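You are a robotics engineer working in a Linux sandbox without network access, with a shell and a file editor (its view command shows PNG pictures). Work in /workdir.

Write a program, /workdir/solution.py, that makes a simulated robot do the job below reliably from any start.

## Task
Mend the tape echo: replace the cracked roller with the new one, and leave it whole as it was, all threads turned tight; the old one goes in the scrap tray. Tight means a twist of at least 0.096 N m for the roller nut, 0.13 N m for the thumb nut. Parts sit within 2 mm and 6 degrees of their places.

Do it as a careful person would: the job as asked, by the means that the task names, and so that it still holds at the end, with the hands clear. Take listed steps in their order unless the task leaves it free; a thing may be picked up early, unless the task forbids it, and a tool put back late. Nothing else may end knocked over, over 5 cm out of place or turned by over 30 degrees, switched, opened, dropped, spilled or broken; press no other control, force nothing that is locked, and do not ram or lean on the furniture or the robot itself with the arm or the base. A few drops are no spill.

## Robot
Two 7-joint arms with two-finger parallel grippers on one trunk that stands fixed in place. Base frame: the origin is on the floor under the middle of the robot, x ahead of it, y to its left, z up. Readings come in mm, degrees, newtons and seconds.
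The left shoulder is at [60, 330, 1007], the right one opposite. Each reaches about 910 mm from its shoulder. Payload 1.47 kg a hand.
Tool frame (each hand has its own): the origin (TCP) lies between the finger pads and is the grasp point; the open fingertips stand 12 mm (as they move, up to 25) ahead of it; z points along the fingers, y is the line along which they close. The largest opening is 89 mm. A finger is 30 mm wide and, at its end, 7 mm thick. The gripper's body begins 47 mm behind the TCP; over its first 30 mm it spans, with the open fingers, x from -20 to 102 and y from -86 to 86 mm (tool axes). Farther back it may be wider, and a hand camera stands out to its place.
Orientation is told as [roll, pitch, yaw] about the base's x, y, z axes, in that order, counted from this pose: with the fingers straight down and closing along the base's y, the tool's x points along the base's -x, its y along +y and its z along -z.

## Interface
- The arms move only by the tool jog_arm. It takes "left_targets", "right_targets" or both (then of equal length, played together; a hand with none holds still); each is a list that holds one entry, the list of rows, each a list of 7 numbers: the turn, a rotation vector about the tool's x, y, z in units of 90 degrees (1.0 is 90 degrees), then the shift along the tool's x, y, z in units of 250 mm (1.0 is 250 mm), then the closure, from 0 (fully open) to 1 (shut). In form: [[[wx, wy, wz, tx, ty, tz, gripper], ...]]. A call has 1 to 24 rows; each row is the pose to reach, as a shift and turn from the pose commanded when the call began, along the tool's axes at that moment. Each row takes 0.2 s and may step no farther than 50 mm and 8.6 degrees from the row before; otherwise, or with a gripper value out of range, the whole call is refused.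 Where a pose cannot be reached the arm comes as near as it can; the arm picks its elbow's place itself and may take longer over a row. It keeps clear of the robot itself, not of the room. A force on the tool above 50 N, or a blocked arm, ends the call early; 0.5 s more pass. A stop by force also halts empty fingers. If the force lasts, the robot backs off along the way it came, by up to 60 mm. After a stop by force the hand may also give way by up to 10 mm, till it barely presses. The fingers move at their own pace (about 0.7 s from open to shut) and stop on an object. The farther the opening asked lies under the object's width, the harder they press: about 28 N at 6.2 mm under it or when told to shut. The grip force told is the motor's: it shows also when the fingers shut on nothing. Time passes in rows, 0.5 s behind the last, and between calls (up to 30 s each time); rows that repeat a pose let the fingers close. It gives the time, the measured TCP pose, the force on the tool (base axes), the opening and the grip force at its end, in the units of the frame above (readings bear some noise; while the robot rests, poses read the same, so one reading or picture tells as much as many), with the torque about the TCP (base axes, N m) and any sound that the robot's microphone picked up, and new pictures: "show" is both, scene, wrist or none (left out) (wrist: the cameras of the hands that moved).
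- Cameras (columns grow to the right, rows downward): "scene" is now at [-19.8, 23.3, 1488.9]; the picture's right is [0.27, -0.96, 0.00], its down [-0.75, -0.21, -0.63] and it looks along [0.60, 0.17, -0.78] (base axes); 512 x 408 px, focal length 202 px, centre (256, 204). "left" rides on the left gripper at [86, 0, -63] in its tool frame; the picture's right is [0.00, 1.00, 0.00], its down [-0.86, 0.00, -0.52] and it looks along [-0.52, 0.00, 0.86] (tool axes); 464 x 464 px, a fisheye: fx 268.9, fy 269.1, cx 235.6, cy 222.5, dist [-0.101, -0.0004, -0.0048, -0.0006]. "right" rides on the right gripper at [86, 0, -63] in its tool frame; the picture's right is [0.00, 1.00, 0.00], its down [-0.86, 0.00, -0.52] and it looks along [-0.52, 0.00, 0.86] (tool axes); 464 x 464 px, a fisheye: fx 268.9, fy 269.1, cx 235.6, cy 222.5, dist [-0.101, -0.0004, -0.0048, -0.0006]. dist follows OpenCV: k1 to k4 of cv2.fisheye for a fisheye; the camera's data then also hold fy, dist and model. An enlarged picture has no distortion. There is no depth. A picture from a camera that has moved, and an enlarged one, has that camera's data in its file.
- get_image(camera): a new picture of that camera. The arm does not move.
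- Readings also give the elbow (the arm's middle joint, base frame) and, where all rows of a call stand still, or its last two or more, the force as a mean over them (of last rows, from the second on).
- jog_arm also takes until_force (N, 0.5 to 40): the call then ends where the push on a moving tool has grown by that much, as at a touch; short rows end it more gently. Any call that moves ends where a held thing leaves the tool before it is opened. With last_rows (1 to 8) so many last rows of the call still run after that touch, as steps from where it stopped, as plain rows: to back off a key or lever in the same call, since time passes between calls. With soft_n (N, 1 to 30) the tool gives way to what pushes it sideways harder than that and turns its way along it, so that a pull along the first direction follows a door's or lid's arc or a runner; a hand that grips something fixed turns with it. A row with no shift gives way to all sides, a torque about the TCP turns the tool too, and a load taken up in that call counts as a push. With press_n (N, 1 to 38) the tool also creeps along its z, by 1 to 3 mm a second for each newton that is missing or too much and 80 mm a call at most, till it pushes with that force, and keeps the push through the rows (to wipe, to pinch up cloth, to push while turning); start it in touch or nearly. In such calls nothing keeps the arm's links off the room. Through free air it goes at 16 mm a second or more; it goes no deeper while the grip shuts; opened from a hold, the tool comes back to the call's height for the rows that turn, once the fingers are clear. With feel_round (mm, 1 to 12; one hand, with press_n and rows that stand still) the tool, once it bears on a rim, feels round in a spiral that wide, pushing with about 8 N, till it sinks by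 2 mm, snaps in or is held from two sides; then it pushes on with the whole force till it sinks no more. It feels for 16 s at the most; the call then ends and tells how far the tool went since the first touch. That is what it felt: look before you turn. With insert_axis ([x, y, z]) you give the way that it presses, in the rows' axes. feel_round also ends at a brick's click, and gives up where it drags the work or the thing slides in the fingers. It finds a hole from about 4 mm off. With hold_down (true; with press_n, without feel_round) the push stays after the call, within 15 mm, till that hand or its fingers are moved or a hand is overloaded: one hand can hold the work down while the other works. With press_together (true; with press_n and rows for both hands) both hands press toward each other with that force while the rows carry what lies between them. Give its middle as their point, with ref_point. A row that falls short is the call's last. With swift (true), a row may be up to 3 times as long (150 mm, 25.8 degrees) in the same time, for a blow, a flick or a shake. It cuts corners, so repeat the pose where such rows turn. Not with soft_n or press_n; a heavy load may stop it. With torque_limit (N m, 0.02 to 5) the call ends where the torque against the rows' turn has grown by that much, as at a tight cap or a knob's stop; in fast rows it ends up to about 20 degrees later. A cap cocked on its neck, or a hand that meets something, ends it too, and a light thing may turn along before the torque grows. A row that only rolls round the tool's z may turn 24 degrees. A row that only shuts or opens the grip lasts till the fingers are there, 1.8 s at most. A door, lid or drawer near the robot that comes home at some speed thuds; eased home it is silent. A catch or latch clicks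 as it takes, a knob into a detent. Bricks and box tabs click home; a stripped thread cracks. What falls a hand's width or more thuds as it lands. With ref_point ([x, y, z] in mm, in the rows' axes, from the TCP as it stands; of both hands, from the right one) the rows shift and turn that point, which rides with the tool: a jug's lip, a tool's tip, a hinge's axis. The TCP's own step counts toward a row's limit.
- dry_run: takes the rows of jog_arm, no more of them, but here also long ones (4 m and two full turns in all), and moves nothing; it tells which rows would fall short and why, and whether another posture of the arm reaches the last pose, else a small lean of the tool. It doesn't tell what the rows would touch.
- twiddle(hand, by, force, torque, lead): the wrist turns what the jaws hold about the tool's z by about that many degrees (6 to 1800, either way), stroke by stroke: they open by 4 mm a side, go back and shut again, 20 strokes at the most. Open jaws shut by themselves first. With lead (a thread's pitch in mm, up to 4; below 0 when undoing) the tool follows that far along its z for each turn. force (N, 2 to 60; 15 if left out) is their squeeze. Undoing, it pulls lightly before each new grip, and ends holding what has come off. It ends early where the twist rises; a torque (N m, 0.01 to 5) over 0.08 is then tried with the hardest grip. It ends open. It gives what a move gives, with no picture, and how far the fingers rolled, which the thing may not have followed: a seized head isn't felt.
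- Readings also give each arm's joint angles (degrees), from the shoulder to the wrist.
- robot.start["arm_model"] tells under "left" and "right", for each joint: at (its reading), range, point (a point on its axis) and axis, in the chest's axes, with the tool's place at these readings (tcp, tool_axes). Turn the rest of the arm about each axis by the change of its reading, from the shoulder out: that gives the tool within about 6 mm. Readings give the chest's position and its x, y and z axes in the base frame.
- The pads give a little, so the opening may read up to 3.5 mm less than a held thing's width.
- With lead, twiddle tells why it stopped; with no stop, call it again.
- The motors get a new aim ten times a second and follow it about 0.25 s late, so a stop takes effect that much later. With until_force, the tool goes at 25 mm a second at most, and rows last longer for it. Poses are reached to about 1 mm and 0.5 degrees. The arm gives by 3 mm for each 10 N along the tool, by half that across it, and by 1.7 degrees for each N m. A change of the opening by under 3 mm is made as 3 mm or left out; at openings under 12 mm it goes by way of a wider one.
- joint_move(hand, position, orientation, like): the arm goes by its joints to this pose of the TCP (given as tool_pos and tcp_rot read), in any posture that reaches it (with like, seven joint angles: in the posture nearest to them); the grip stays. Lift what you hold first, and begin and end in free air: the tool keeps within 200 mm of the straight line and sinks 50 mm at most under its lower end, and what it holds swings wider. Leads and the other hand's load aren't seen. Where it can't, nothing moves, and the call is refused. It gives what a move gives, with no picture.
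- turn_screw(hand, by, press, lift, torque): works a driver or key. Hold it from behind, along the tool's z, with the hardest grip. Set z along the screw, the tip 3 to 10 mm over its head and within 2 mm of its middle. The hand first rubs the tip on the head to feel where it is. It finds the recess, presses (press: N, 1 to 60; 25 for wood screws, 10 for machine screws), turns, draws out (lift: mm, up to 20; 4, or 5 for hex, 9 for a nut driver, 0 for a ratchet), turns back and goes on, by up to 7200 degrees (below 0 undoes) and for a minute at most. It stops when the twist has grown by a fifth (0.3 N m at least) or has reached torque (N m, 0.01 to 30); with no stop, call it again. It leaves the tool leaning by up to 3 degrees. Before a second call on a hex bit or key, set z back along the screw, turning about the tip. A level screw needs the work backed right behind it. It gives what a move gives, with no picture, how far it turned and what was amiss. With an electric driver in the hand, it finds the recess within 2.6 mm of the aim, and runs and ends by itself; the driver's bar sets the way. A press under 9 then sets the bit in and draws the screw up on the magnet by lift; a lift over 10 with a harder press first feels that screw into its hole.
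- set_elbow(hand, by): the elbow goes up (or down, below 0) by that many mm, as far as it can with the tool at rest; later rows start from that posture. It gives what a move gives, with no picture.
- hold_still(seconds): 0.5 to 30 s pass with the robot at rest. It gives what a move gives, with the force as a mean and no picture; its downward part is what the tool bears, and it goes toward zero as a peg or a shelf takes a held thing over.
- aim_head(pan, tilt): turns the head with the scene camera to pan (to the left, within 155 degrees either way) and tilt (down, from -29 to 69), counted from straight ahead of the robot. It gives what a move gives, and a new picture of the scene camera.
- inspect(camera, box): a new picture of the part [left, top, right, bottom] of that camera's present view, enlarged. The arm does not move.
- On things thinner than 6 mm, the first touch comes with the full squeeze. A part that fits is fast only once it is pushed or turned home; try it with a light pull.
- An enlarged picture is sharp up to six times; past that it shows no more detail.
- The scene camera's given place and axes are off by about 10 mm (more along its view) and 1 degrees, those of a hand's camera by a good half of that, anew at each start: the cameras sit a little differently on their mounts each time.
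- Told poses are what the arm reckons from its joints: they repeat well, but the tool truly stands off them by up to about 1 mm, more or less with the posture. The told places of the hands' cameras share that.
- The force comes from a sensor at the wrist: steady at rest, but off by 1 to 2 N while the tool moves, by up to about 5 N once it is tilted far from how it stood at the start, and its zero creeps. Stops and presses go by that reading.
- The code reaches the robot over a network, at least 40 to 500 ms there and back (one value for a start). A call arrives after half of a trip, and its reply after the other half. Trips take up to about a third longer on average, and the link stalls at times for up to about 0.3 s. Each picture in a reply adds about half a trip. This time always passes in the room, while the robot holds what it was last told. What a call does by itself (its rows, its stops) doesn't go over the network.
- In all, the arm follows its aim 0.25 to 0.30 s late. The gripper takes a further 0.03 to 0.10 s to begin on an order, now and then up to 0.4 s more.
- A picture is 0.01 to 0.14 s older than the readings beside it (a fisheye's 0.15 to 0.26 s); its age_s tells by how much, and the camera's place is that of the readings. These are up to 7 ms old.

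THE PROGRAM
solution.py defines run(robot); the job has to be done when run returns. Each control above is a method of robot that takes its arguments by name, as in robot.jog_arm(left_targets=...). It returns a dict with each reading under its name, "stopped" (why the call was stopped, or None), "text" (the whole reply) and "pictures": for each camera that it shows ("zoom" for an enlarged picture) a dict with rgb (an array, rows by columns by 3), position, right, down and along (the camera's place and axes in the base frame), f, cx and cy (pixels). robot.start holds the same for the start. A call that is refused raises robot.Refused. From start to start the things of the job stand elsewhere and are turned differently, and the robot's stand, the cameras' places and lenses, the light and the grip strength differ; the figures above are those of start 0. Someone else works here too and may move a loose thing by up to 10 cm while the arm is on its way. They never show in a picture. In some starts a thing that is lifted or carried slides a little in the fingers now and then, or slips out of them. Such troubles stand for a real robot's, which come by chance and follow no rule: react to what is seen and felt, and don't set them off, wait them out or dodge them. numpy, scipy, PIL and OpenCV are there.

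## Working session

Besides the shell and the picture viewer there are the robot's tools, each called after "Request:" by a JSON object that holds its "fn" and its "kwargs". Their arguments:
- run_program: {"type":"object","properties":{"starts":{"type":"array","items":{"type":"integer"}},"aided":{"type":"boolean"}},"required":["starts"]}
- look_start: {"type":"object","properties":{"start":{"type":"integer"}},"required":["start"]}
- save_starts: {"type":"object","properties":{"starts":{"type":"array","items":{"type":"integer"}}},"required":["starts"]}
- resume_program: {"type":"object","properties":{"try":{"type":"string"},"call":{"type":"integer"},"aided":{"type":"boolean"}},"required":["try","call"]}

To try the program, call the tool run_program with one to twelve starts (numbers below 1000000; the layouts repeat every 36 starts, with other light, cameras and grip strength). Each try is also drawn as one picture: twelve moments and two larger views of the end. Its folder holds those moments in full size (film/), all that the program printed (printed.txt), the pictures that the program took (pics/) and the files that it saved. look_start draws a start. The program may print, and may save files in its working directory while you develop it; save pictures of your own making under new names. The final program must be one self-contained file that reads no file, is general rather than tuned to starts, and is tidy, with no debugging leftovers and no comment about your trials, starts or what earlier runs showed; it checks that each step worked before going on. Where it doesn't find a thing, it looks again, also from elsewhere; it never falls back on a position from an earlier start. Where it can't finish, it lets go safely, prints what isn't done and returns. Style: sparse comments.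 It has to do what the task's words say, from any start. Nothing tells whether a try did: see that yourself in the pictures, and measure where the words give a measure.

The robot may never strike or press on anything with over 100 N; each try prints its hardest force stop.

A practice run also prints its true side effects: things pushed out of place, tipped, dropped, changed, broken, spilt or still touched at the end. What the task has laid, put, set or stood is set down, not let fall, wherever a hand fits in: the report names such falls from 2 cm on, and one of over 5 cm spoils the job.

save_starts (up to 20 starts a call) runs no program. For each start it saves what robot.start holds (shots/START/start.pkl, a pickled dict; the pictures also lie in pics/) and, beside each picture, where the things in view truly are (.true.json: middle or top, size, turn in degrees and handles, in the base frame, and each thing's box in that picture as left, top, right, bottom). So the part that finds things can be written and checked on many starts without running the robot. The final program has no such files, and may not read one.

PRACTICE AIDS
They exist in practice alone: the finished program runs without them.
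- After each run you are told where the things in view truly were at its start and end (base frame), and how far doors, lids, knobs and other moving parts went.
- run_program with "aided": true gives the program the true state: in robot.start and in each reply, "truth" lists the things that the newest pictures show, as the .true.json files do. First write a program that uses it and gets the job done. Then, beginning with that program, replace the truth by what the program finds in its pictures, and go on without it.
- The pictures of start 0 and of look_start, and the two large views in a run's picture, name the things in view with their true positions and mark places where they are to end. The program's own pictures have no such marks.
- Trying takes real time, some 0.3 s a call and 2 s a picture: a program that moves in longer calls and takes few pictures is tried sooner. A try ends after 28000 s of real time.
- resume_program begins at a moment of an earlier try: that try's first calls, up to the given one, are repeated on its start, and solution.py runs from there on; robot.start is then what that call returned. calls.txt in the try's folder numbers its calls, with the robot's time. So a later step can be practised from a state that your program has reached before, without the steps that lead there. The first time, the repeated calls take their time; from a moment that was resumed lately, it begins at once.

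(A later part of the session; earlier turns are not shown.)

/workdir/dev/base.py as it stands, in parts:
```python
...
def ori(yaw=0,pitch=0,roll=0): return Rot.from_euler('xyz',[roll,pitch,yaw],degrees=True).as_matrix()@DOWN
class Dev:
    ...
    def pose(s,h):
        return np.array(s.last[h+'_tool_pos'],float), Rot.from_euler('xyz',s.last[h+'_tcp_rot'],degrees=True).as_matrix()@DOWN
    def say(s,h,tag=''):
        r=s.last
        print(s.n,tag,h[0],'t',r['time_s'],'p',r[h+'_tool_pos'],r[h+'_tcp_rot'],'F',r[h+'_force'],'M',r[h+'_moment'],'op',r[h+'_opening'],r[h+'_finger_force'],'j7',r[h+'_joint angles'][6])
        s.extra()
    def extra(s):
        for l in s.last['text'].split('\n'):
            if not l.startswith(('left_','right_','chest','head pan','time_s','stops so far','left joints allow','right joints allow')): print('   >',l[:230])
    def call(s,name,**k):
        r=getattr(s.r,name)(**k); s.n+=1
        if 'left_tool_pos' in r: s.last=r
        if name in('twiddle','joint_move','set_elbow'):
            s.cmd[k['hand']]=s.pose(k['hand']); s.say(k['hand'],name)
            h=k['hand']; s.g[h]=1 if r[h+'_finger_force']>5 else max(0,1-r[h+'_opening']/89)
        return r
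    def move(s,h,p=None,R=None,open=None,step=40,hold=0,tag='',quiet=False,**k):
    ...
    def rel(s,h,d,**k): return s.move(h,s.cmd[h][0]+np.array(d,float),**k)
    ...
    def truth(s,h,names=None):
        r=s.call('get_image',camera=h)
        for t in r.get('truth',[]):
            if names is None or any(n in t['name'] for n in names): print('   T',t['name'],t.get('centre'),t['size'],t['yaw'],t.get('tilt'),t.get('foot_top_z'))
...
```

View /tmp/m.png

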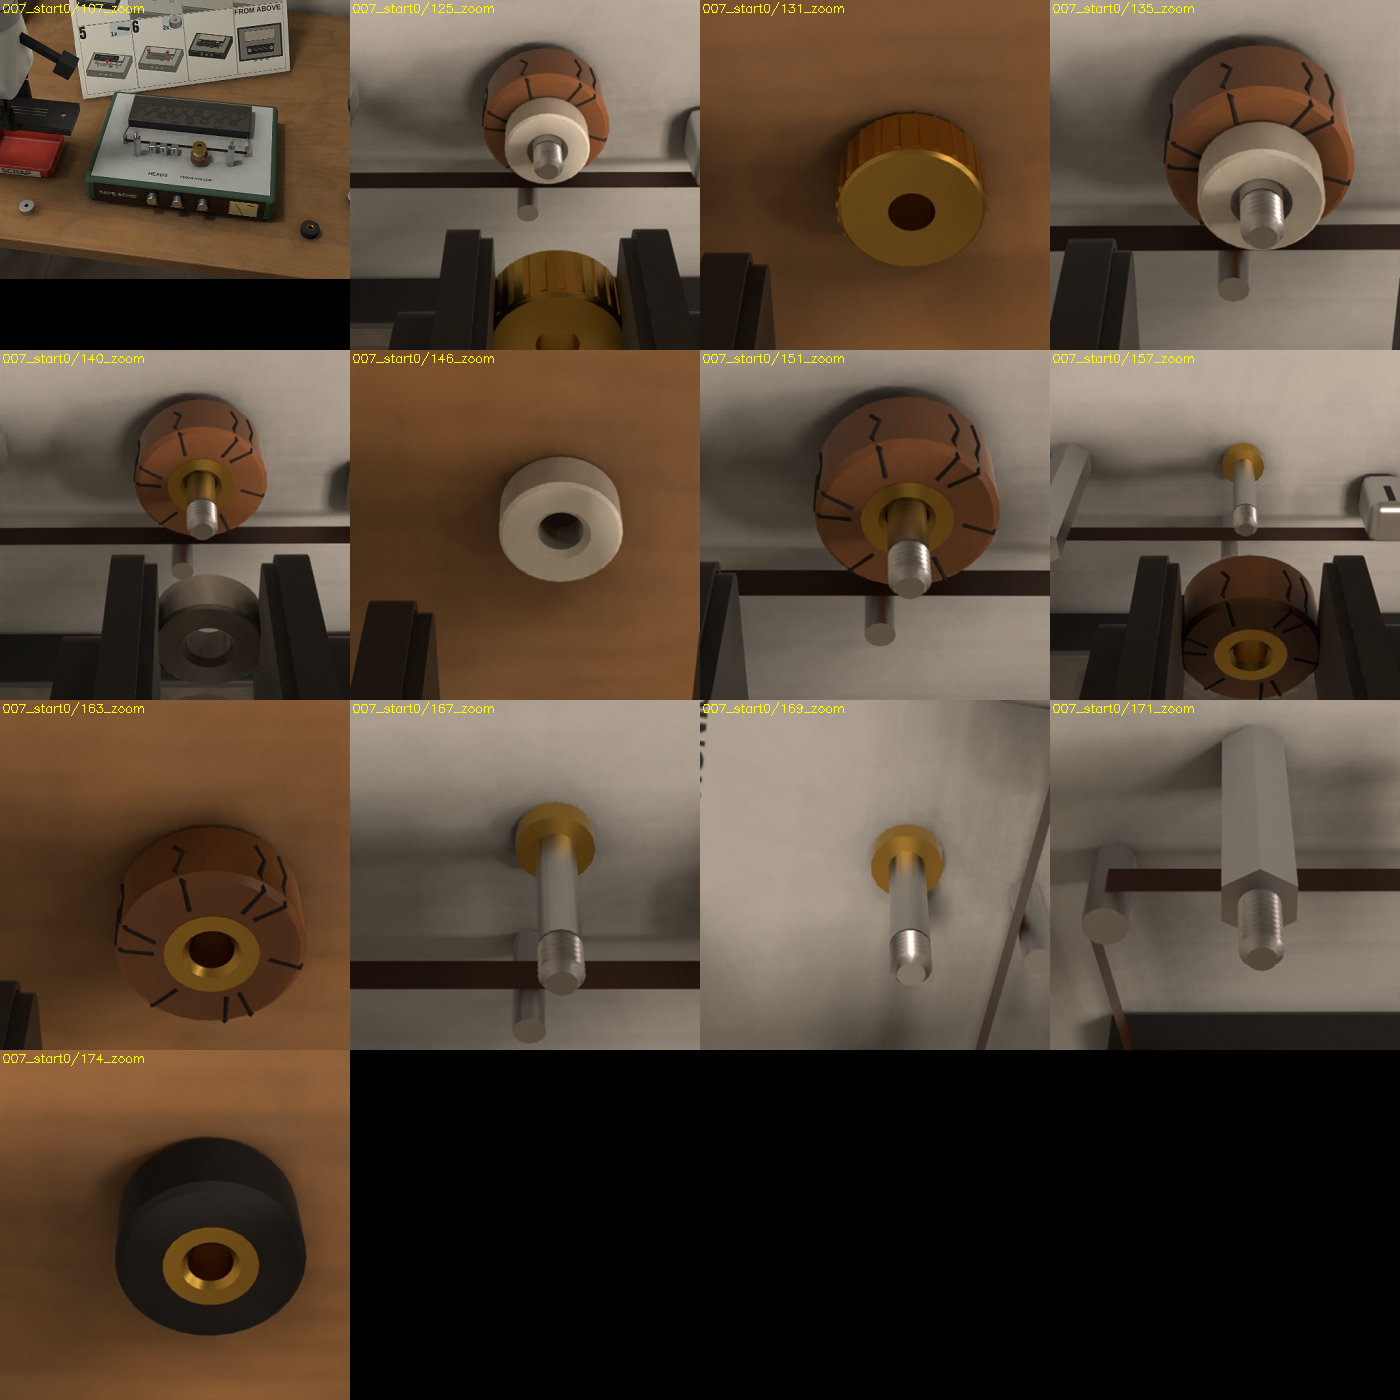

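```bash
cd /workdir; cat > dev/e6.py <<'E'
import time
def run(robot):
    d=Dev(robot); t0=time.time()
    h='right'
    def pick(x,y,z,op,cl):
        d.move(h,[x,y,900],ori(),open=op,quiet=True)
        d.move(h,[x,y,z+20],ori(),quiet=True)
        d.move(h,[x,y,z],ori(),step=5,quiet=True)
        d.move(h,open=cl,hold=2)
        d.move(h,[x,y,900],ori(),quiet=True)
    def tests(x,y,z0,z1,offs):
        d.move(h,[x,y,900],ori(),quiet=True)
        d.move(h,[x,y,z0+10],ori(),quiet=True)
        for o in offs:
            d.move(h,[x+o[0],y+o[1],z0],ori(),step=5,tag=f'OFF {o}')
            d.move(h,[x+o[0],y+o[1],z1],ori(),step=2,until_force=6)
            if o is not offs[-1]: d.move(h,[x+o[0],y+o[1],z0+10],ori(),step=5,quiet=True)
    pick(562,-128,772,42,20)
    tests(635,55,866,830,[(1.5,0),(0,1.5),(-2.5,0),(0,-2.5),(0,3.5),(0,0)])
    d.move(h,open=38,hold=2); d.rel(h,[0,0,50],step=20); d.truth(h,['new roller'])
    pick(589,-260,767,30,10)
    tests(640,55,861,838,[(1.5,0),(0,1.5),(-2.5,0),(0,-2.5),(0,0)])
    d.move(h,open=28,hold=2); d.rel(h,[0,0,50],step=20); d.truth(h,['collar'])
    pick(642,-260,767,34,13)
    tests(640,55,862,845,[(1.5,0),(0,1.5),(-2.5,0),(0,-2.5),(0,0)])
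    d.truth(h,['roller nut'])
    print('real',time.time()-t0)
E
sed -i "s/print('   >',l\[:230\])/print('   >',l[:230].replace('the force on the tool changed by as much as was asked; the commanded pose now lies on the row\\\\'s line, as far along as the tool got','touch'))/" dev/base.py
cat dev/base.py dev/e6.py > solution.py; python3 -m py_compile solution.py
```

```text
(no output)
```

Request:
{"fn": "resume_program", "kwargs": {"try": "007_start0", "call": 156, "aided": true}}

```text
start 0: the program ran to its end; ended at 840 s after 73 calls; force stops 1, the hardest at 68 N; side effects: echo nut is still touched; picture: runs/008_start0/film.png
truly, at the start (base frame, mm): new roller middle [567.0, -128.0, 747.0], turned 37.0 degrees; head cover middle [640.0, 80.0, 831.0], turned -90.0 degrees; thumb nut middle [640.0, 155.0, 845.0], turned -90.0 degrees; thumb nut middle [640.0, 5.0, 845.0], turned -90.0 degrees; echo scrap top [655.0, 360.0, 744.0], turned -90.0 degrees; scrap tray middle [655.0, 360.0, 752.0], turned -90.0 degrees; tape echo middle [679.0, 80.0, 793.0], turned -90.0 degrees
truly, at the end (base frame, mm): new roller middle [640.0, 55.0, 821.0], turned 32.0 degrees; spacer collar middle [641.0, 55.0, 832.0], turned -88.0 degrees; head cover middle [540.0, 461.0, 747.0], turned -90.0 degrees; roller nut middle [640.0, 54.0, 841.0], turned -107.0 degrees; thumb nut middle [544.0, 320.0, 746.0], turned 27.0 degrees; thumb nut middle [641.0, -201.0, 746.0], turned -71.0 degrees; cracked roller middle [640.0, 55.0, 807.0], turned -90.0 degrees; echo scrap top [655.0, 360.0, 744.0], turned -90.0 degrees; tape echo middle [680.0, 80.0, 793.0], turned -90.0 degrees; scrap tray middle [655.0, 360.0, 752.0], turned -90.0 degrees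; leaflet middle [977.0, 134.0, 873.0], turned -70.0 degrees
-0.1] F [0.6, -0.7, 0.1] M [0.08, 0.09, -0.01] op 16.5 28.1 j7 -136.3
45  r t 800.4 p [640.5, 52.9, 855.0] [0.0, 0.0, -0.1] F [0.7, -1.1, 0.7] M [0.13, 0.11, -0.01] op 16.5 28.1 j7 -136.3
   > stopped in row 7 (right hand): touch
47 OFF (0, 0) r t 803.0 p [639.3, 54.1, 861.1] [0.0, 0.0, 0.3] F [0.7, -0.9, -0.1] M [0.12, 0.11, -0.01] op 16.5 27.8 j7 -136.7
48  r t 805.1 p [639.6, 54.5, 854.1] [0.0, 0.0, 0.3] F [0.4, -1.1, 0.5] M [0.11, 0.07, -0.02] op 16.5 28.1 j7 -136.6
   > stopped in row 8 (right hand): touch
49  r t 806.5 p [639.7, 54.5, 854.1] [0.0, 0.0, 0.3] F [0.4, -0.9, 0.3] M [0.11, 0.07, -0.01] op 28.1 0.1 j7 -136.6
50  r t 807.8 p [639.8, 54.3, 904.1] [0.1, -0.1, 0.3] F [0.9, -1.3, 0.0] M [0.18, 0.13, -0.02] op 28.1 0.0 j7 -138.0
   T spacer collar [641.0, 54.0, 832.0] [17.0, 17.0, 8.0] -90.0 0 [828.0, 836.0]
55  r t 815.9 p [641.3, -260.3, 767.0] [0.0, 0.2, 0.0] F [0.7, -0.7, 0.1] M [0.09, 0.12, -0.01] op 20.0 27.6 j7 -157.6
59 OFF (1.5, 0) r t 821.7 p [641.1, 55.3, 862.8] [0.1, -0.1, 0.0] F [0.9, -0.5, 0.1] M [0.06, 0.14, 0.0] op 20.0 28.0 j7 -136.6
60  r t 823.1 p [641.4, 55.5, 862.8] [0.1, -0.1, 0.0] F [0.7, -0.9, 0.7] M [0.07, 0.1, -0.01] op 20.0 27.8 j7 -136.7
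   > stopped in row 4 (right hand): touch
62 OFF (0, 1.5) r t 826.3 p [641.0, 56.4, 862.9] [0.1, 0.2, -0.1] F [0.4, -1.8, 3.1] M [0.06, 0.08, -0.01] op 20.0 27.4 j7 -136.7
63  r t 827.7 p [640.8, 56.6, 862.9] [0.1, 0.0, -0.1] F [0.4, -0.9, 1.1] M [0.05, 0.06, -0.01] op 20.0 28.0 j7 -136.6
   > stopped in row 4 (right hand): touch
65 OFF (-2.5, 0) r t 830.7 p [636.9, 54.3, 862.7] [0.2, 0.0, -0.1] F [0.8, -0.6, 0.0] M [0.07, 0.11, -0.01] op 20.0 27.8 j7 -136.1
66  r t 832.2 p [637.3, 54.6, 862.7] [0.1, 0.0, -0.1] F [0.6, -0.8, 0.6] M [0.08, 0.09, -0.01] op 20.0 27.6 j7 -136.2
   > stopped in row 4 (right hand): touch
68 OFF (0, -2.5) r t 834.6 p [640.1, 52.9, 862.7] [0.1, 0.0, -0.1] F [0.4, -0.9, 1.5] M [0.07, 0.1, -0.01] op 20.0 27.7 j7 -136.5
69  r t 836.1 p [640.1, 53.0, 862.7] [0.2, -0.2, -0.2] F [0.3, -0.9, 0.9] M [0.07, 0.09, -0.01] op 20.0 27.9 j7 -136.4
   > stopped in row 5 (right hand): touch
71 OFF (0, 0) r t 838.3 p [639.5, 54.5, 862.7] [-0.2, 0.2, 0.4] F [0.8, -0.7, 1.6] M [0.1, 0.12, -0.02] op 20.0 27.6 j7 -137.1
72  r t 839.7 p [639.6, 54.7, 862.7] [-0.3, 0.3, 0.4] F [1.0, -0.9, 1.0] M [0.12, 0.11, -0.02] op 20.0 27.7 j7 -137.2
   > stopped in row 4 (right hand): touch
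   T roller nut [640.0, 54.0, 841.0] [21.0, 20.0, 10.0] -107.0 0 [836.0, 846.0]
real 137.65133428573608
```

```bash
cd /workdir; R=$(ls -d runs/* | tail -1); cat $R/printed.txt | head -40 | cut -c1-110 | grep -v stopped; tail -1 $R/calls.txt
```

```text
4  r t 733.4 p [562.3, -127.7, 772.0] [0.2, -0.1, 0.3] F [0.7, -0.6, 0.3] M [0.07, 0.1, -0.02] op 27.5 27.5 j7
8 OFF (1.5, 0) r t 740.1 p [636.3, 55.2, 866.4] [0.2, -0.1, 0.2] F [0.8, -0.8, 0.0] M [0.11, 0.13, -0.01] op 2
9  r t 742.1 p [636.1, 55.3, 859.5] [0.1, 0.0, 0.3] F [0.1, -1.2, 0.3] M [0.14, 0.09, -0.01] op 27.3 26.6 j7 -
11 OFF (0, 1.5) r t 744.8 p [635.1, 56.5, 866.4] [-0.3, -0.2, -0.3] F [0.7, -0.9, 0.2] M [0.11, 0.12, -0.01] o
12  r t 746.7 p [635.4, 56.7, 859.5] [-0.3, -0.2, -0.3] F [-0.2, -1.7, 1.1] M [0.07, 0.09, -0.02] op 27.3 26.8
14 OFF (-2.5, 0) r t 749.5 p [632.4, 55.0, 866.3] [0.2, -0.1, 0.3] F [0.4, -0.7, 0.2] M [0.07, 0.07, -0.01] op
15  r t 751.4 p [632.7, 55.3, 861.0] [0.2, -0.1, 0.2] F [0.5, -1.0, 0.9] M [0.12, 0.1, -0.01] op 27.3 27.3 j7 
17 OFF (0, -2.5) r t 754.2 p [634.9, 51.7, 865.8] [0.1, 0.4, -0.3] F [0.7, -0.7, 0.1] M [0.08, 0.1, -0.02] op 
18  r t 756.0 p [634.9, 52.2, 860.9] [0.1, 0.4, -0.3] F [0.7, -0.9, 0.9] M [0.12, 0.11, -0.02] op 27.3 26.2 j7
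20 OFF (0, 3.5) r t 758.9 p [635.2, 58.4, 866.0] [0.1, -0.1, 0.2] F [0.7, -0.9, -0.2] M [0.11, 0.11, -0.02] op
21  r t 760.7 p [635.1, 58.2, 861.2] [0.1, 0.0, 0.2] F [0.3, -0.8, 0.6] M [0.09, 0.07, -0.02] op 27.3 26.4 j7 
23 OFF (0, 0) r t 763.2 p [635.3, 54.9, 865.6] [-0.3, -0.1, 0.2] F [0.4, -0.9, 0.0] M [0.12, 0.06, -0.02] op 2
24  r t 766.5 p [635.1, 55.5, 846.1] [-0.3, -0.2, 0.2] F [0.7, -0.6, 0.2] M [0.11, 0.07, -0.02] op 27.3 26.3 j
25  r t 767.9 p [635.1, 55.5, 846.1] [-0.3, -0.2, 0.2] F [0.4, -0.9, -0.1] M [0.12, 0.06, -0.02] op 38.3 0.0 j
26  r t 769.1 p [634.3, 54.7, 896.0] [-0.3, -0.1, 0.2] F [0.4, -0.7, -0.1] M [0.09, 0.08, -0.01] op 38.3 0.0 j
   T new roller [640.0, 55.0, 821.0] [27.0, 27.0, 14.0] 32.0 0 [814.0, 828.0]
31  r t 775.5 p [587.1, -259.6, 766.0] [0.0, 0.0, -0.1] F [0.7, -0.7, 0.5] M [0.09, 0.11, -0.02] op 16.5 27.9 
35 OFF (1.5, 0) r t 783.6 p [640.8, 55.0, 860.8] [0.0, 0.0, -0.1] F [0.6, -0.7, 0.2] M [0.09, 0.1, -0.02] op 1
36  r t 785.5 p [641.6, 55.1, 855.2] [0.0, 0.0, -0.1] F [0.8, -0.8, 0.7] M [0.07, 0.11, -0.01] op 16.5 27.7 j7
38 OFF (0, 1.5) r t 789.0 p [640.3, 55.5, 860.6] [0.0, 0.0, -0.2] F [0.7, -0.8, 0.1] M [0.1, 0.12, -0.02] op 1
39  r t 791.0 p [639.6, 55.9, 854.1] [0.0, 0.0, -0.1] F [0.4, -0.8, 0.3] M [0.1, 0.07, -0.01] op 16.5 27.4 j7 
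41 OFF (-2.5, 0) r t 793.7 p [637.6, 54.1, 861.2] [0.0, 0.0, -0.1] F [0.8, -1.0, 0.2] M [0.13, 0.13, -0.02] op
42  r t 795.8 p [637.3, 54.7, 854.3] [0.0, 0.0, -0.1] F [0.7, -0.7, 0.6] M [0.13, 0.09, -0.01] op 16.5 28.2 j7
44 OFF (0, -2.5) r t 798.4 p [640.1, 52.6, 860.3] [0.0, 0.0, -0.1] F [0.6, -0.7, 0.1] M [0.08, 0.09, -0.01] op
45  r t 800.4 p [640.5, 52.9, 855.0] [0.0, 0.0, -0.1] F [0.7, -1.1, 0.7] M [0.13, 0.11, -0.01] op 16.5 28.1 j7
47 OFF (0, 0) r t 803.0 p [639.3, 54.1, 861.1] [0.0, 0.0, 0.3] F [0.7, -0.9, -0.1] M [0.12, 0.11, -0.01] op 16
48  r t 805.1 p [639.6, 54.5, 854.1] [0.0, 0.0, 0.3] F [0.4, -1.1, 0.5] M [0.11, 0.07, -0.02] op 16.5 28.1 j7 
49  r t 806.5 p [639.7, 54.5, 854.1] [0.0, 0.0, 0.3] F [0.4, -0.9, 0.3] M [0.11, 0.07, -0.01] op 28.1 0.1 j7 -
50  r t 807.8 p [639.8, 54.3, 904.1] [0.1, -0.1, 0.3] F [0.9, -1.3, 0.0] M [0.18, 0.13, -0.02] op 28.1 0.0 j7 
229 839.8 s get_image
```

```bash
cd /workdir; diff <(cut -d' ' -f1-4 runs/007_start0/calls.txt) <(cut -d' ' -f1-4 runs/008_start0/calls.txt | head -156) | head -20; sed -n '128,160p' runs/008_start0/calls.txt | tr '\n' ';'; ls runs/008_start0/film runs/008_start0/pics | tr '\n' ' '; grep -c "passed its limit" runs/008_start0/printed.txt; head -5 runs/008_start0/printed.txt | cut -c1-200
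```

```text
109,156c109,156
< 109 664.0 s jog_arm
< 110 665.5 s jog_arm
< 111 666.5 s jog_arm
< 112 666.5 s inspect
< 113 667.8 s jog_arm
< 114 670.0 s jog_arm
< 115 671.2 s jog_arm
< 116 671.3 s inspect
< 117 672.5 s jog_arm
< 118 674.2 s jog_arm
< 119 676.4 s jog_arm
< 120 677.6 s jog_arm
< 121 677.6 s inspect
< 122 679.9 s jog_arm
< 123 681.1 s jog_arm
< 124 683.6 s jog_arm
< 125 685.0 s jog_arm
< 126 686.1 s jog_arm
< 127 686.1 s inspect
128 689.8 s jog_arm;129 692.0 s jog_arm;130 693.2 s jog_arm;131 693.3 s inspect;132 696.5 s jog_arm;133 698.5 s jog_arm;134 700.1 s jog_arm;135 701.6 s jog_arm;136 702.7 s jog_arm;137 702.7 s inspect;138 705.2 s jog_arm;139 706.4 s jog_arm;140 708.7 s jog_arm;141 710.1 s jog_arm;142 711.1 s jog_arm;143 711.2 s inspect;144 712.5 s jog_arm;145 715.7 s jog_arm;146 716.8 s jog_arm;147 716.9 s inspect;148 720.3 s jog_arm;149 720.4 s inspect;150 723.0 s jog_arm;151 723.1 s inspect;152 724.9 s jog_arm;153 726.0 s jog_arm;154 726.0 s inspect;155 727.3 s jog_arm;156 727.3 s get_image;157 728.8 s jog_arm;158 730.0 s jog_arm;159 731.4 s jog_arm;160 733.4 s jog_arm;runs/008_start0/film: 00_455s.png 01_537s.png 02_537s.png 03_610s.png 04_654s.png 05_688s.png 06_688s.png 07_725s.png 08_763s.png 09_805s.png 10_805s.png 11_840s.png  runs/008_start0/pics: 179_right.json 179_right.png 207_right.json 207_right.png 232_right.json 232_right.png 254_right.json 254_right.png 0
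4  r t 733.4 p [562.3, -127.7, 772.0] [0.2, -0.1, 0.3] F [0.7, -0.6, 0.3] M [0.07, 0.1, -0.02] op 27.5 27.5 j7 -141.3
8 OFF (1.5, 0) r t 740.1 p [636.3, 55.2, 866.4] [0.2, -0.1, 0.2] F [0.8, -0.8, 0.0] M [0.11, 0.13, -0.01] op 27.3 26.3 j7 -136.0
9  r t 742.1 p [636.1, 55.3, 859.5] [0.1, 0.0, 0.3] F [0.1, -1.2, 0.3] M [0.14, 0.09, -0.01] op 27.3 26.6 j7 -135.9
   > stopped in row 7 (right hand): touch
11 OFF (0, 1.5) r t 744.8 p [635.1, 56.5, 866.4] [-0.3, -0.2, -0.3] F [0.7, -0.9, 0.2] M [0.11, 0.12, -0.01] op 27.3 26.8 j7 -135.3
```

View /workdir/runs/008_start0/film.png

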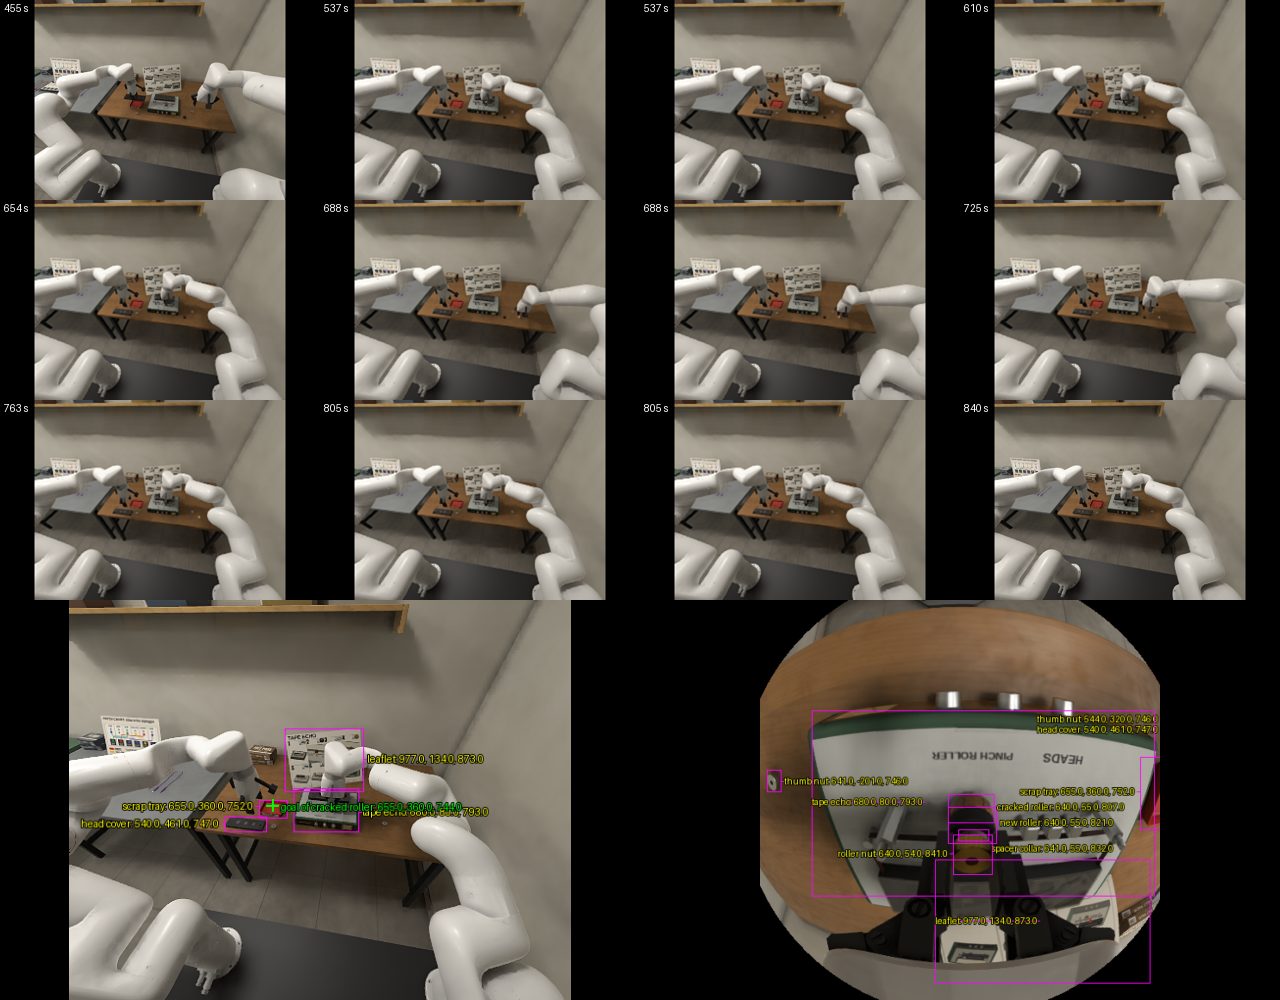

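```bash
cd /workdir; cat > dev/e7.py <<'E'
import time
def run(robot):
    d=Dev(robot); t0=time.time()
    h='right'
    def pick(x,y,z,op,cl):
        d.move(h,[x,y,900],ori(),open=op,quiet=True)
        d.move(h,[x,y,z+20],ori(),quiet=True)
        d.move(h,[x,y,z],ori(),step=5,quiet=True)
        d.move(h,open=cl,hold=2)
        d.move(h,[x,y,900],ori(),step=15,quiet=True)
    def tests(x,y,z0,z1,offs):
        d.move(h,[x,y,900],ori(),quiet=True)
        d.move(h,[x,y,z0+10],ori(),quiet=True)
        for o in offs:
            d.move(h,[x+o[0],y+o[1],z0],ori(),step=5,tag=f'OFF {o}')
            if o[2]=='feel':
                d.move(h,[x+o[0],y+o[1],z1],ori(),step=2,until_force=3,quiet=True)
                d.move(h,hold=2,press_n=8,feel_round=4)
            elif o[2]=='soft':
                d.move(h,[x+o[0],y+o[1],z0-14],ori(),step=1,soft_n=1,until_force=12)
            else:
                d.move(h,[x+o[0],y+o[1],z1],ori(),step=1.5,until_force=o[2])
            if o is not offs[-1]:
                p=d.cmd[h][0]
                d.move(h,[p[0],p[1],z0+10],ori(),step=5,quiet=True)
    pick(635,55,832,40,20)
    d.move(h,[540,-260,900],ori(),quiet=True); d.move(h,[540,-260,782],ori(),quiet=True); d.rel(h,[0,0,-20],step=2,until_force=3); d.move(h,open=40,hold=2,quiet=True); d.move(h,[540,-260,900],ori(),quiet=True)
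    pick(562,-128,772,42,20)
    tests(635,55,866,830,[(1.5,0,15),(0,1.5,15),(1.5,0,'soft'),(0,-1.5,'soft'),(0,1.5,'feel'),(-2.5,0,'feel'),(2.5,2.5,'feel')])
    d.move(h,open=38,hold=2); d.rel(h,[0,0,50],step=20); d.truth(h,['new roller'])
    pick(589,-260,767,30,10)
    tests(640,55,861,838,[(0,1.5,15),(-2.5,0,'feel')])
    d.move(h,open=28,hold=2); d.rel(h,[0,0,50],step=20); d.truth(h,['collar'])
    pick(642,-260,767,34,13)
    tests(640,55,862,845,[(0,1.5,6),(-2.5,0,6),(0,1.5,'feel'),(-2.5,0,'feel'),(0,0,6)])
    d.truth(h,['roller nut'])
    print('real',time.time()-t0)
E
cat dev/base.py dev/e7.py > solution.py; python3 -m py_compile solution.py
```

```text
(no output)
```

Request:
{"fn": "resume_program", "kwargs": {"try": "007_start0", "call": 156, "aided": true}}

```text
start 0: the program ran to its end; ended at 894 s after 83 calls; force stops 0; side effects: echo nut is still touched; picture: runs/009_start0/film.png
truly, at the start (base frame, mm): new roller middle [567.0, -128.0, 747.0], turned 37.0 degrees; head cover middle [640.0, 80.0, 831.0], turned -90.0 degrees; thumb nut middle [640.0, 155.0, 845.0], turned -90.0 degrees; thumb nut middle [640.0, 5.0, 845.0], turned -90.0 degrees; echo scrap top [655.0, 360.0, 744.0], turned -90.0 degrees; scrap tray middle [655.0, 360.0, 752.0], turned -90.0 degrees; tape echo middle [679.0, 80.0, 793.0], turned -90.0 degrees
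truly, at the end (base frame, mm): new roller middle [640.0, 55.0, 807.0], turned 30.0 degrees; spacer collar middle [640.0, 55.0, 818.0], turned -90.0 degrees; head cover middle [540.0, 461.0, 747.0], turned -90.0 degrees; roller nut middle [640.0, 55.0, 833.0], turned -108.0 degrees; thumb nut middle [544.0, 320.0, 746.0], turned 27.0 degrees; thumb nut middle [641.0, -201.0, 746.0], turned -71.0 degrees; cracked roller middle [545.0, -260.0, 747.0], turned -90.0 degrees; echo scrap top [655.0, 360.0, 744.0], turned -90.0 degrees; tape echo middle [679.0, 80.0, 793.0], turned -90.0 degrees; scrap tray middle [655.0, 360.0, 752.0], turned -90.0 degrees; leaflet middle [977.0, 134.0, 873.0], turned -70.0 degrees
t since the first touch: [0.5, -0.1, -1.2]
   > stopped in row 3 (right hand): it sank and bears again, or is held from two sides; the commanded pose is now the measured one
57  r t 847.4 p [639.5, 55.1, 839.5] [0.0, -0.5, -0.1] F [0.7, -0.8, 0.2] M [0.11, 0.11, -0.01] op 28.1 0.0 j7 -135.6
58  r t 848.7 p [639.3, 55.3, 888.7] [0.0, -0.5, 0.0] F [1.0, -0.9, -0.2] M [0.11, 0.15, 0.0] op 28.1 0.0 j7 -136.8
   T spacer collar [640.0, 55.0, 818.0] [17.0, 17.0, 8.0] -90.0 0 [814.0, 822.0]
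63  r t 855.7 p [642.0, -260.1, 766.7] [-0.1, 0.1, 0.1] F [0.8, -0.8, 0.4] M [0.11, 0.13, -0.01] op 20.0 27.8 j7 -157.5
67 OFF (0, 1.5, 6) r t 862.7 p [639.9, 56.4, 861.5] [0.0, -0.2, 0.0] F [0.8, -0.7, 0.1] M [0.1, 0.12, -0.01] op 20.0 27.8 j7 -136.3
68  r t 864.5 p [640.4, 55.5, 855.0] [-0.2, -0.3, 0.0] F [2.2, -0.1, -2.8] M [0.08, 0.14, -0.02] op 20.0 28.0 j7 -136.2
   > stopped in row 6 (right hand): touch
70 OFF (-2.5, 0, 6) r t 867.1 p [637.4, 56.5, 863.7] [0.3, 0.2, 0.0] F [0.8, -0.6, 0.1] M [0.08, 0.11, -0.02] op 20.0 28.2 j7 -136.4
71  r t 869.8 p [637.7, 56.2, 855.9] [0.3, 0.2, 0.0] F [0.6, -1.1, 0.5] M [0.11, 0.11, -0.02] op 20.0 27.7 j7 -136.2
   > stopped in row 11 (right hand): touch
73 OFF (0, 1.5, 'feel') r t 872.4 p [639.3, 56.7, 861.9] [-0.2, 0.1, 0.0] F [0.7, -0.5, 0.1] M [0.07, 0.12, -0.01] op 20.0 28.2 j7 -136.5
75  r t 879.2 p [640.0, 55.4, 854.7] [0.6, -0.9, 0.0] F [1.8, -0.7, 0.7] M [0.12, 0.13, 0.0] op 20.0 28.6 j7 -136.0
   > the right tool went since the first touch: [-0.3, -0.3, -0.3]
   > stopped in row 3 (right hand): it sank and bears again, or is held from two sides; the commanded pose is now the measured one
77 OFF (-2.5, 0, 'feel') r t 881.9 p [637.8, 55.3, 862.5] [0.0, 0.0, 0.0] F [0.6, -0.7, -0.1] M [0.1, 0.11, -0.01] op 20.0 28.1 j7 -136.4
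79  r t 889.5 p [639.0, 55.5, 855.3] [0.7, -0.9, -0.1] F [1.0, -0.1, 0.7] M [0.05, 0.08, -0.02] op 20.0 27.8 j7 -135.8
   > the right tool went since the first touch: [-0.2, -0.2, -0.3]
   > stopped in row 3 (right hand): it sank and bears again, or is held from two sides; the commanded pose is now the measured one
81 OFF (0, 0, 6) r t 892.3 p [640.4, 54.0, 861.6] [-0.1, 0.1, -0.1] F [0.9, -0.6, 0.3] M [0.08, 0.14, -0.01] op 20.0 27.8 j7 -136.7
82  r t 894.2 p [640.9, 55.4, 855.3] [0.0, -0.2, -0.1] F [1.1, -0.1, 1.0] M [0.05, 0.12, -0.02] op 20.0 27.9 j7 -136.5
   > stopped in row 7 (right hand): touch
   T roller nut [640.0, 55.0, 833.0] [21.0, 20.0, 10.0] -108.0 0 [828.0, 838.0]
real 221.92837643623352
```

```bash
cd /workdir; R=$(ls -d runs/* | tail -1); cat $R/printed.txt | head -44 | sed 's/ M \[.*\] op/ op/' | cut -c1-210; tail -1 $R/calls.txt
```

```text
4  r t 733.8 p [634.6, 55.1, 832.1] [0.1, 0.0, 0.2] F [0.7, -0.5, 0.4] op 27.3 27.3 j7 -135.3
8  r t 740.8 p [540.2, -259.8, 774.3] [0.1, 0.0, 0.3] F [0.8, -0.9, 0.3] op 26.7 27.4 j7 -157.5
   > stopped in row 6 (right hand): touch
14  r t 749.7 p [562.5, -128.0, 771.9] [0.0, 0.0, -0.1] F [0.7, -0.8, 0.4] op 27.5 27.5 j7 -140.5
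18 OFF (1.5, 0, 15) r t 757.4 p [638.3, 54.8, 865.3] [0.0, 0.0, -0.2] F [0.7, -0.8, 0.1] op 27.3 26.3 j7 -135.9
19  r t 760.8 p [638.8, 55.0, 858.8] [0.2, -0.4, -0.3] F [0.5, -0.7, 0.0] op 27.3 27.0 j7 -135.4
   > stopped in row 14 (right hand): touch
21 OFF (0, 1.5, 15) r t 763.6 p [634.5, 56.7, 867.3] [-0.4, 0.5, 0.2] F [0.7, -1.0, -0.1] op 27.3 26.5 j7 -136.0
22  r t 766.7 p [634.9, 56.7, 861.2] [-0.3, 0.1, 0.0] F [0.2, -0.6, 0.8] op 27.3 27.1 j7 -135.5
   > stopped in row 13 (right hand): touch
24 OFF (1.5, 0, 'soft') r t 769.1 p [636.2, 54.3, 865.3] [0.2, 0.2, 0.0] F [0.5, -0.9, -0.1] op 27.3 26.6 j7 -136.0
25  r t 772.6 p [637.0, 54.9, 853.0] [0.2, 0.1, 0.0] F [0.3, -1.2, 2.8] op 27.3 26.3 j7 -135.8
27 OFF (0, -1.5, 'soft') r t 775.5 p [634.8, 53.4, 864.3] [-0.3, 0.1, 0.0] F [0.6, -1.0, 0.1] op 27.3 26.1 j7 -135.7
28  r t 779.1 p [634.9, 53.6, 860.8] [0.1, -0.6, -0.1] F [1.2, -0.6, 0.7] op 27.3 26.6 j7 -135.2
   > stopped in row 14 (right hand): touch
30 OFF (0, 1.5, 'feel') r t 781.8 p [635.6, 56.0, 866.2] [0.0, 0.0, -0.1] F [0.6, -1.0, 0.3] op 27.3 26.6 j7 -135.7
32  r t 786.3 p [636.6, 55.4, 852.9] [-0.2, -0.3, -0.1] F [2.0, -0.5, 0.6] op 27.3 26.2 j7 -135.3
   > the right tool went since the first touch: [-0.2, -0.7, -6.1]
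   > stopped in row 3 (right hand): it sank and bears again, or is held from two sides; the commanded pose is now the measured one
34 OFF (-2.5, 0, 'feel') r t 789.3 p [633.0, 55.2, 865.7] [-0.2, -0.3, -0.1] F [1.0, -0.9, -0.1] op 27.3 26.7 j7 -135.2
36  r t 799.7 p [636.3, 55.6, 852.5] [-0.4, -0.7, -0.3] F [1.4, -0.9, 0.5] op 27.3 26.7 j7 -134.9
   > the right tool went since the first touch: [3.1, 0.3, -8.7]
   > stopped in row 3 (right hand): it sank and bears again, or is held from two sides; the commanded pose is now the measured one
38 OFF (2.5, 2.5, 'feel') r t 802.5 p [637.4, 58.1, 865.9] [0.1, -0.1, -0.3] F [1.0, -0.9, 0.2] op 27.3 26.1 j7 -135.8
40  r t 809.9 p [636.5, 55.4, 851.6] [0.2, -0.4, 0.1] F [0.8, -0.6, 0.6] op 27.3 26.9 j7 -135.6
   > the right tool went since the first touch: [-1.4, -2.9, -8.5]
   > stopped in row 3 (right hand): it sank and bears again, or is held from two sides; the commanded pose is now the measured one
41  r t 811.4 p [636.5, 55.4, 851.6] [0.2, -0.4, 0.1] F [0.6, -0.8, 0.3] op 38.3 0.1 j7 -135.6
42  r t 812.7 p [636.4, 55.2, 901.7] [0.2, -0.4, 0.1] F [0.4, -0.5, 0.1] op 38.3 0.0 j7 -136.9
   T new roller [640.0, 55.0, 807.0] [27.0, 27.0, 14.0] 30.0 0 [800.0, 814.0]
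47  r t 820.9 p [588.7, -259.7, 766.7] [0.0, 0.2, 0.0] F [0.6, -0.4, 0.0] op 16.5 27.6 j7 -156.7
51 OFF (0, 1.5, 15) r t 827.6 p [639.7, 56.0, 861.1] [0.1, -0.1, -0.1] F [0.8, -0.6, 0.4] op 16.5 27.5 j7 -136.3
52  r t 830.9 p [639.8, 55.5, 853.8] [0.1, -0.1, -0.1] F [0.8, -0.3, 0.6] op 16.5 28.0 j7 -136.1
   > stopped in row 14 (right hand): touch
54 OFF (-2.5, 0, 'feel') r t 833.6 p [637.3, 55.6, 861.2] [0.0, 0.0, -0.1] F [0.8, -0.6, 0.2] op 16.5 27.6 j7 -136.1
56  r t 846.0 p [639.4, 55.1, 839.4] [0.0, -0.6, 0.0] F [1.1, -1.0, 1.7] op 16.5 28.3 j7 -135.6
   > the right tool went since the first touch: [0.5, -0.1, -1.2]
   > stopped in row 3 (right hand): it sank and bears again, or is held from two sides; the commanded pose is now the measured one
57  r t 847.4 p [639.5, 55.1, 839.5] [0.0, -0.5, -0.1] F [0.7, -0.8, 0.2] op 28.1 0.0 j7 -135.6
58  r t 848.7 p [639.3, 55.3, 888.7] [0.0, -0.5, 0.0] F [1.0, -0.9, -0.2] op 28.1 0.0 j7 -136.8
   T spacer collar [640.0, 55.0, 818.0] [17.0, 17.0, 8.0] -90.0 0 [814.0, 822.0]
63  r t 855.7 p [642.0, -260.1, 766.7] [-0.1, 0.1, 0.1] F [0.8, -0.8, 0.4] op 20.0 27.8 j7 -157.5
67 OFF (0, 1.5, 6) r t 862.7 p [639.9, 56.4, 861.5] [0.0, -0.2, 0.0] F [0.8, -0.7, 0.1] op 20.0 27.8 j7 -136.3
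68  r t 864.5 p [640.4, 55.5, 855.0] [-0.2, -0.3, 0.0] F [2.2, -0.1, -2.8] op 20.0 28.0 j7 -136.2
239 894.3 s get_image
```

```bash
cd /workdir; cat >> dev/base.py <<'E'
    def roll(s,h,a,dz=0,pre=0,post=0,open=None,per=23.5,tag='',**k):
        if open is not None: s.g[h]=max(0,min(1,1-open/89))
        p,R=s.cmd[h]; n=int(np.ceil(abs(a)/per))
        rows=[[0,0,0,0,0,0,s.g[h]]]*pre+[[0,0,a*i/n/90,0,0,dz*i/n/250,s.g[h]] for i in range(1,n+1)]
        rows+=[rows[-1]]*post
        r=s.call('jog_arm',**{h+'_targets':[rows]},**k)
        s.cmd[h]=s.pose(h) if (r['stopped'] or 'press_n' in k or 'soft_n' in k) else (p+R[:,2]*dz,R@Rot.from_euler('z',a,degrees=True).as_matrix())
        s.say(h,f'roll {a} {tag}'); return r
E
cat > dev/e8.py <<'E'
import time
def run(robot):
    d=Dev(robot); t0=time.time()
    h='right'
    def pick(x,y,z,op,cl):
        d.move(h,[x,y,900],ori(),open=op,quiet=True)
        d.move(h,[x,y,z+20],ori(),quiet=True)
        d.move(h,[x,y,z],ori(),step=5,quiet=True)
        d.move(h,open=cl,hold=2)
        d.move(h,[x,y,900],ori(),step=15,quiet=True)
    def put(x,y,z0,z1):
        d.move(h,[x,y,900],ori(),quiet=True)
        d.move(h,[x,y,z0],ori(),step=10)
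        d.move(h,[x,y,z1],ori(),step=2,until_force=3)
        d.move(h,hold=2,press_n=6,feel_round=3)
    pick(589,-260,767,30,10)
    put(640,55,861,838)
    d.rel(h,[0,0,-16],step=2,until_force=5,soft_n=1)
    d.move(h,open=28,hold=2); d.rel(h,[0,0,50],step=20); d.truth(h,['collar'])
    pick(642,-260,767,34,13)
    put(640,55,861,845)
    d.roll(h,290,press_n=4,torque_limit=.1,tag='first')
    d.truth(h,['roller nut'])
    d.rel(h,[0,0,2],step=1,hold=3,tag='pull')
    d.rel(h,[0,0,-2],step=1,hold=3)
    z=d.pose(h)[0][2]
    for i in range(9):
        d.roll(h,-(d.last[h+'_joint angles'][6]+160),pre=1,open=29)
        d.move(h,[640,55,z],ori(24),quiet=True)
        r=d.roll(h,320,dz=320/360,pre=1,open=13,torque_limit=.1,post=3)
        z=d.pose(h)[0][2]
        if r['stopped']: break
    d.call('hold_still',seconds=1); d.say(h,'still')
    d.truth(h,['roller nut'])
    d.move(h,open=29,hold=3)
    d.roll(h,-(d.last[h+'_joint angles'][6]+60),post=3)
    d.move(h,open=13,hold=3)
    for i in range(8): d.roll(h,2,post=3)
    d.truth(h,['roller nut'])
    d.call('twiddle',hand=h,by=360,force=20,lead=1,torque=.15)
    d.truth(h,['roller nut'])
    print('real',time.time()-t0)
E
cat dev/base.py dev/e8.py > solution.py; python3 -m py_compile solution.py
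```

```text
(no output)
```

Request:
{"fn": "resume_program", "kwargs": {"try": "007_start0", "call": 156, "aided": true}}

```text
start 0: the program ran to its end; ended at 862 s after 57 calls; force stops 0; side effects: none; picture: runs/010_start0/film.png
truly, at the start (base frame, mm): new roller middle [567.0, -128.0, 747.0], turned 37.0 degrees; head cover middle [640.0, 80.0, 831.0], turned -90.0 degrees; thumb nut middle [640.0, 155.0, 845.0], turned -90.0 degrees; thumb nut middle [640.0, 5.0, 845.0], turned -90.0 degrees; echo scrap top [655.0, 360.0, 744.0], turned -90.0 degrees; scrap tray middle [655.0, 360.0, 752.0], turned -90.0 degrees; tape echo middle [679.0, 80.0, 793.0], turned -90.0 degrees
truly, at the end (base frame, mm): new roller middle [567.0, -128.0, 747.0], turned 37.0 degrees; spacer collar middle [640.0, 55.0, 818.0], turned -91.0 degrees; head cover middle [540.0, 461.0, 747.0], turned -90.0 degrees; roller nut middle [640.0, 55.0, 828.0], turned 27.0 degrees; thumb nut middle [544.0, 320.0, 746.0], turned 27.0 degrees; cracked roller middle [640.0, 55.0, 807.0], turned -94.0 degrees; echo scrap top [655.0, 360.0, 744.0], turned -90.0 degrees; tape echo middle [680.0, 80.0, 793.0], turned -90.0 degrees; scrap tray middle [655.0, 360.0, 752.0], turned -90.0 degrees; leaflet middle [977.0, 134.0, 873.0], turned -70.0 degrees
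0.4, 54.7, 844.0] [0.0, 0.2, 7.1] F [0.3, -0.8, -0.2] M [0.12, 0.08, -0.02] op 29.6 0.0 j7 -143.4
38 roll 320  r t 817.4 p [640.1, 55.0, 841.3] [0.2, -0.1, 64.0] F [-0.6, -1.4, 0.3] M [0.07, -0.01, -0.02] op 20.9 27.7 j7 142.8
39 roll -302.8  r t 821.1 p [640.3, 54.8, 841.1] [0.0, 0.1, 7.0] F [0.3, -1.2, 0.5] M [0.14, 0.06, -0.01] op 29.6 0.1 j7 -143.1
41 roll 320  r t 824.3 p [638.1, 57.3, 841.0] [0.3, 0.3, -52.3] F [-0.3, 1.7, 1.5] M [0.04, 0.09, -0.02] op 19.7 26.9 j7 -86.7
   > stopped in row 6 (right hand): the torque grew by the amount asked; the commanded pose is now the measured one
42 still r t 825.8 p [638.1, 57.2, 841.0] [0.3, 0.3, -52.3] F [-0.7, 1.3, 2.0] M [0.06, 0.1, -0.03] op 19.7 26.7 j7 -86.8
   T roller nut [640.0, 55.0, 829.0] [21.0, 20.0, 10.0] 56.0 0 [824.0, 834.0]
44  r t 827.6 p [639.2, 56.0, 838.9] [0.3, 0.3, -52.3] F [0.1, 0.0, 0.2] M [0.07, 0.09, 0.01] op 28.7 0.0 j7 -86.9
45 roll 26.900000000000006  r t 829.2 p [636.8, 63.2, 839.4] [0.1, 1.2, -78.2] F [1.8, 9.0, -1.8] M [0.39, 0.13, 0.25] op 29.3 1.3 j7 -62.2
46  r t 831.0 p [639.2, 59.4, 840.2] [0.1, 0.6, -79.1] F [2.0, 5.2, 0.2] M [0.21, -0.01, 0.0] op 20.9 27.4 j7 -61.6
47 roll 2  r t 832.4 p [639.3, 59.3, 840.2] [0.4, 0.9, -81.0] F [2.0, 4.9, 0.2] M [0.13, 0.01, 0.01] op 20.9 27.6 j7 -59.7
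48 roll 2  r t 833.9 p [639.5, 59.3, 840.2] [0.2, 0.8, -83.0] F [2.1, 4.9, 0.0] M [0.19, 0.03, 0.02] op 20.9 27.3 j7 -57.9
49 roll 2  r t 835.3 p [639.7, 59.3, 840.2] [0.1, 0.8, -85.1] F [4.2, 6.5, 0.0] M [0.2, -0.03, 0.03] op 20.9 27.7 j7 -55.9
50 roll 2  r t 836.7 p [639.8, 59.2, 840.0] [0.3, 0.8, -87.1] F [5.1, 7.1, 0.0] M [0.21, 0.16, 0.03] op 20.9 27.8 j7 -53.9
51 roll 2  r t 838.1 p [639.9, 59.2, 840.0] [0.2, 0.7, -89.1] F [4.1, 5.4, 0.1] M [0.21, 0.06, 0.02] op 20.9 28.1 j7 -52.1
52 roll 2  r t 839.6 p [640.1, 59.2, 840.0] [0.1, 0.8, -91.1] F [3.8, 5.0, -0.2] M [0.23, 0.03, 0.01] op 20.9 27.9 j7 -50.2
53 roll 2  r t 841.0 p [640.2, 59.2, 840.0] [0.2, 0.7, -92.9] F [4.8, 5.4, 0.0] M [0.17, 0.14, 0.01] op 20.9 28.0 j7 -48.5
54 roll 2  r t 842.4 p [640.0, 59.2, 840.1] [0.0, 0.6, -95.2] F [4.0, 4.8, 0.0] M [0.19, -0.02, 0.02] op 20.9 27.5 j7 -46.4
   T roller nut [640.0, 55.0, 829.0] [21.0, 20.0, 10.0] 28.0 0 [824.0, 834.0]
56 twiddle r t 862.4 p [640.0, 55.2, 841.2] [0.0, -0.2, 84.6] F [0.7, -1.1, 0.3] M [0.14, 0.12, 0.0] op 31.6 0.1 j7 123.7
   > fingers rolled: 360.0
   > strokes: 3
   T roller nut [640.0, 55.0, 828.0] [21.0, 20.0, 10.0] 27.0 0 [823.0, 833.0]
real 180.39072251319885
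```

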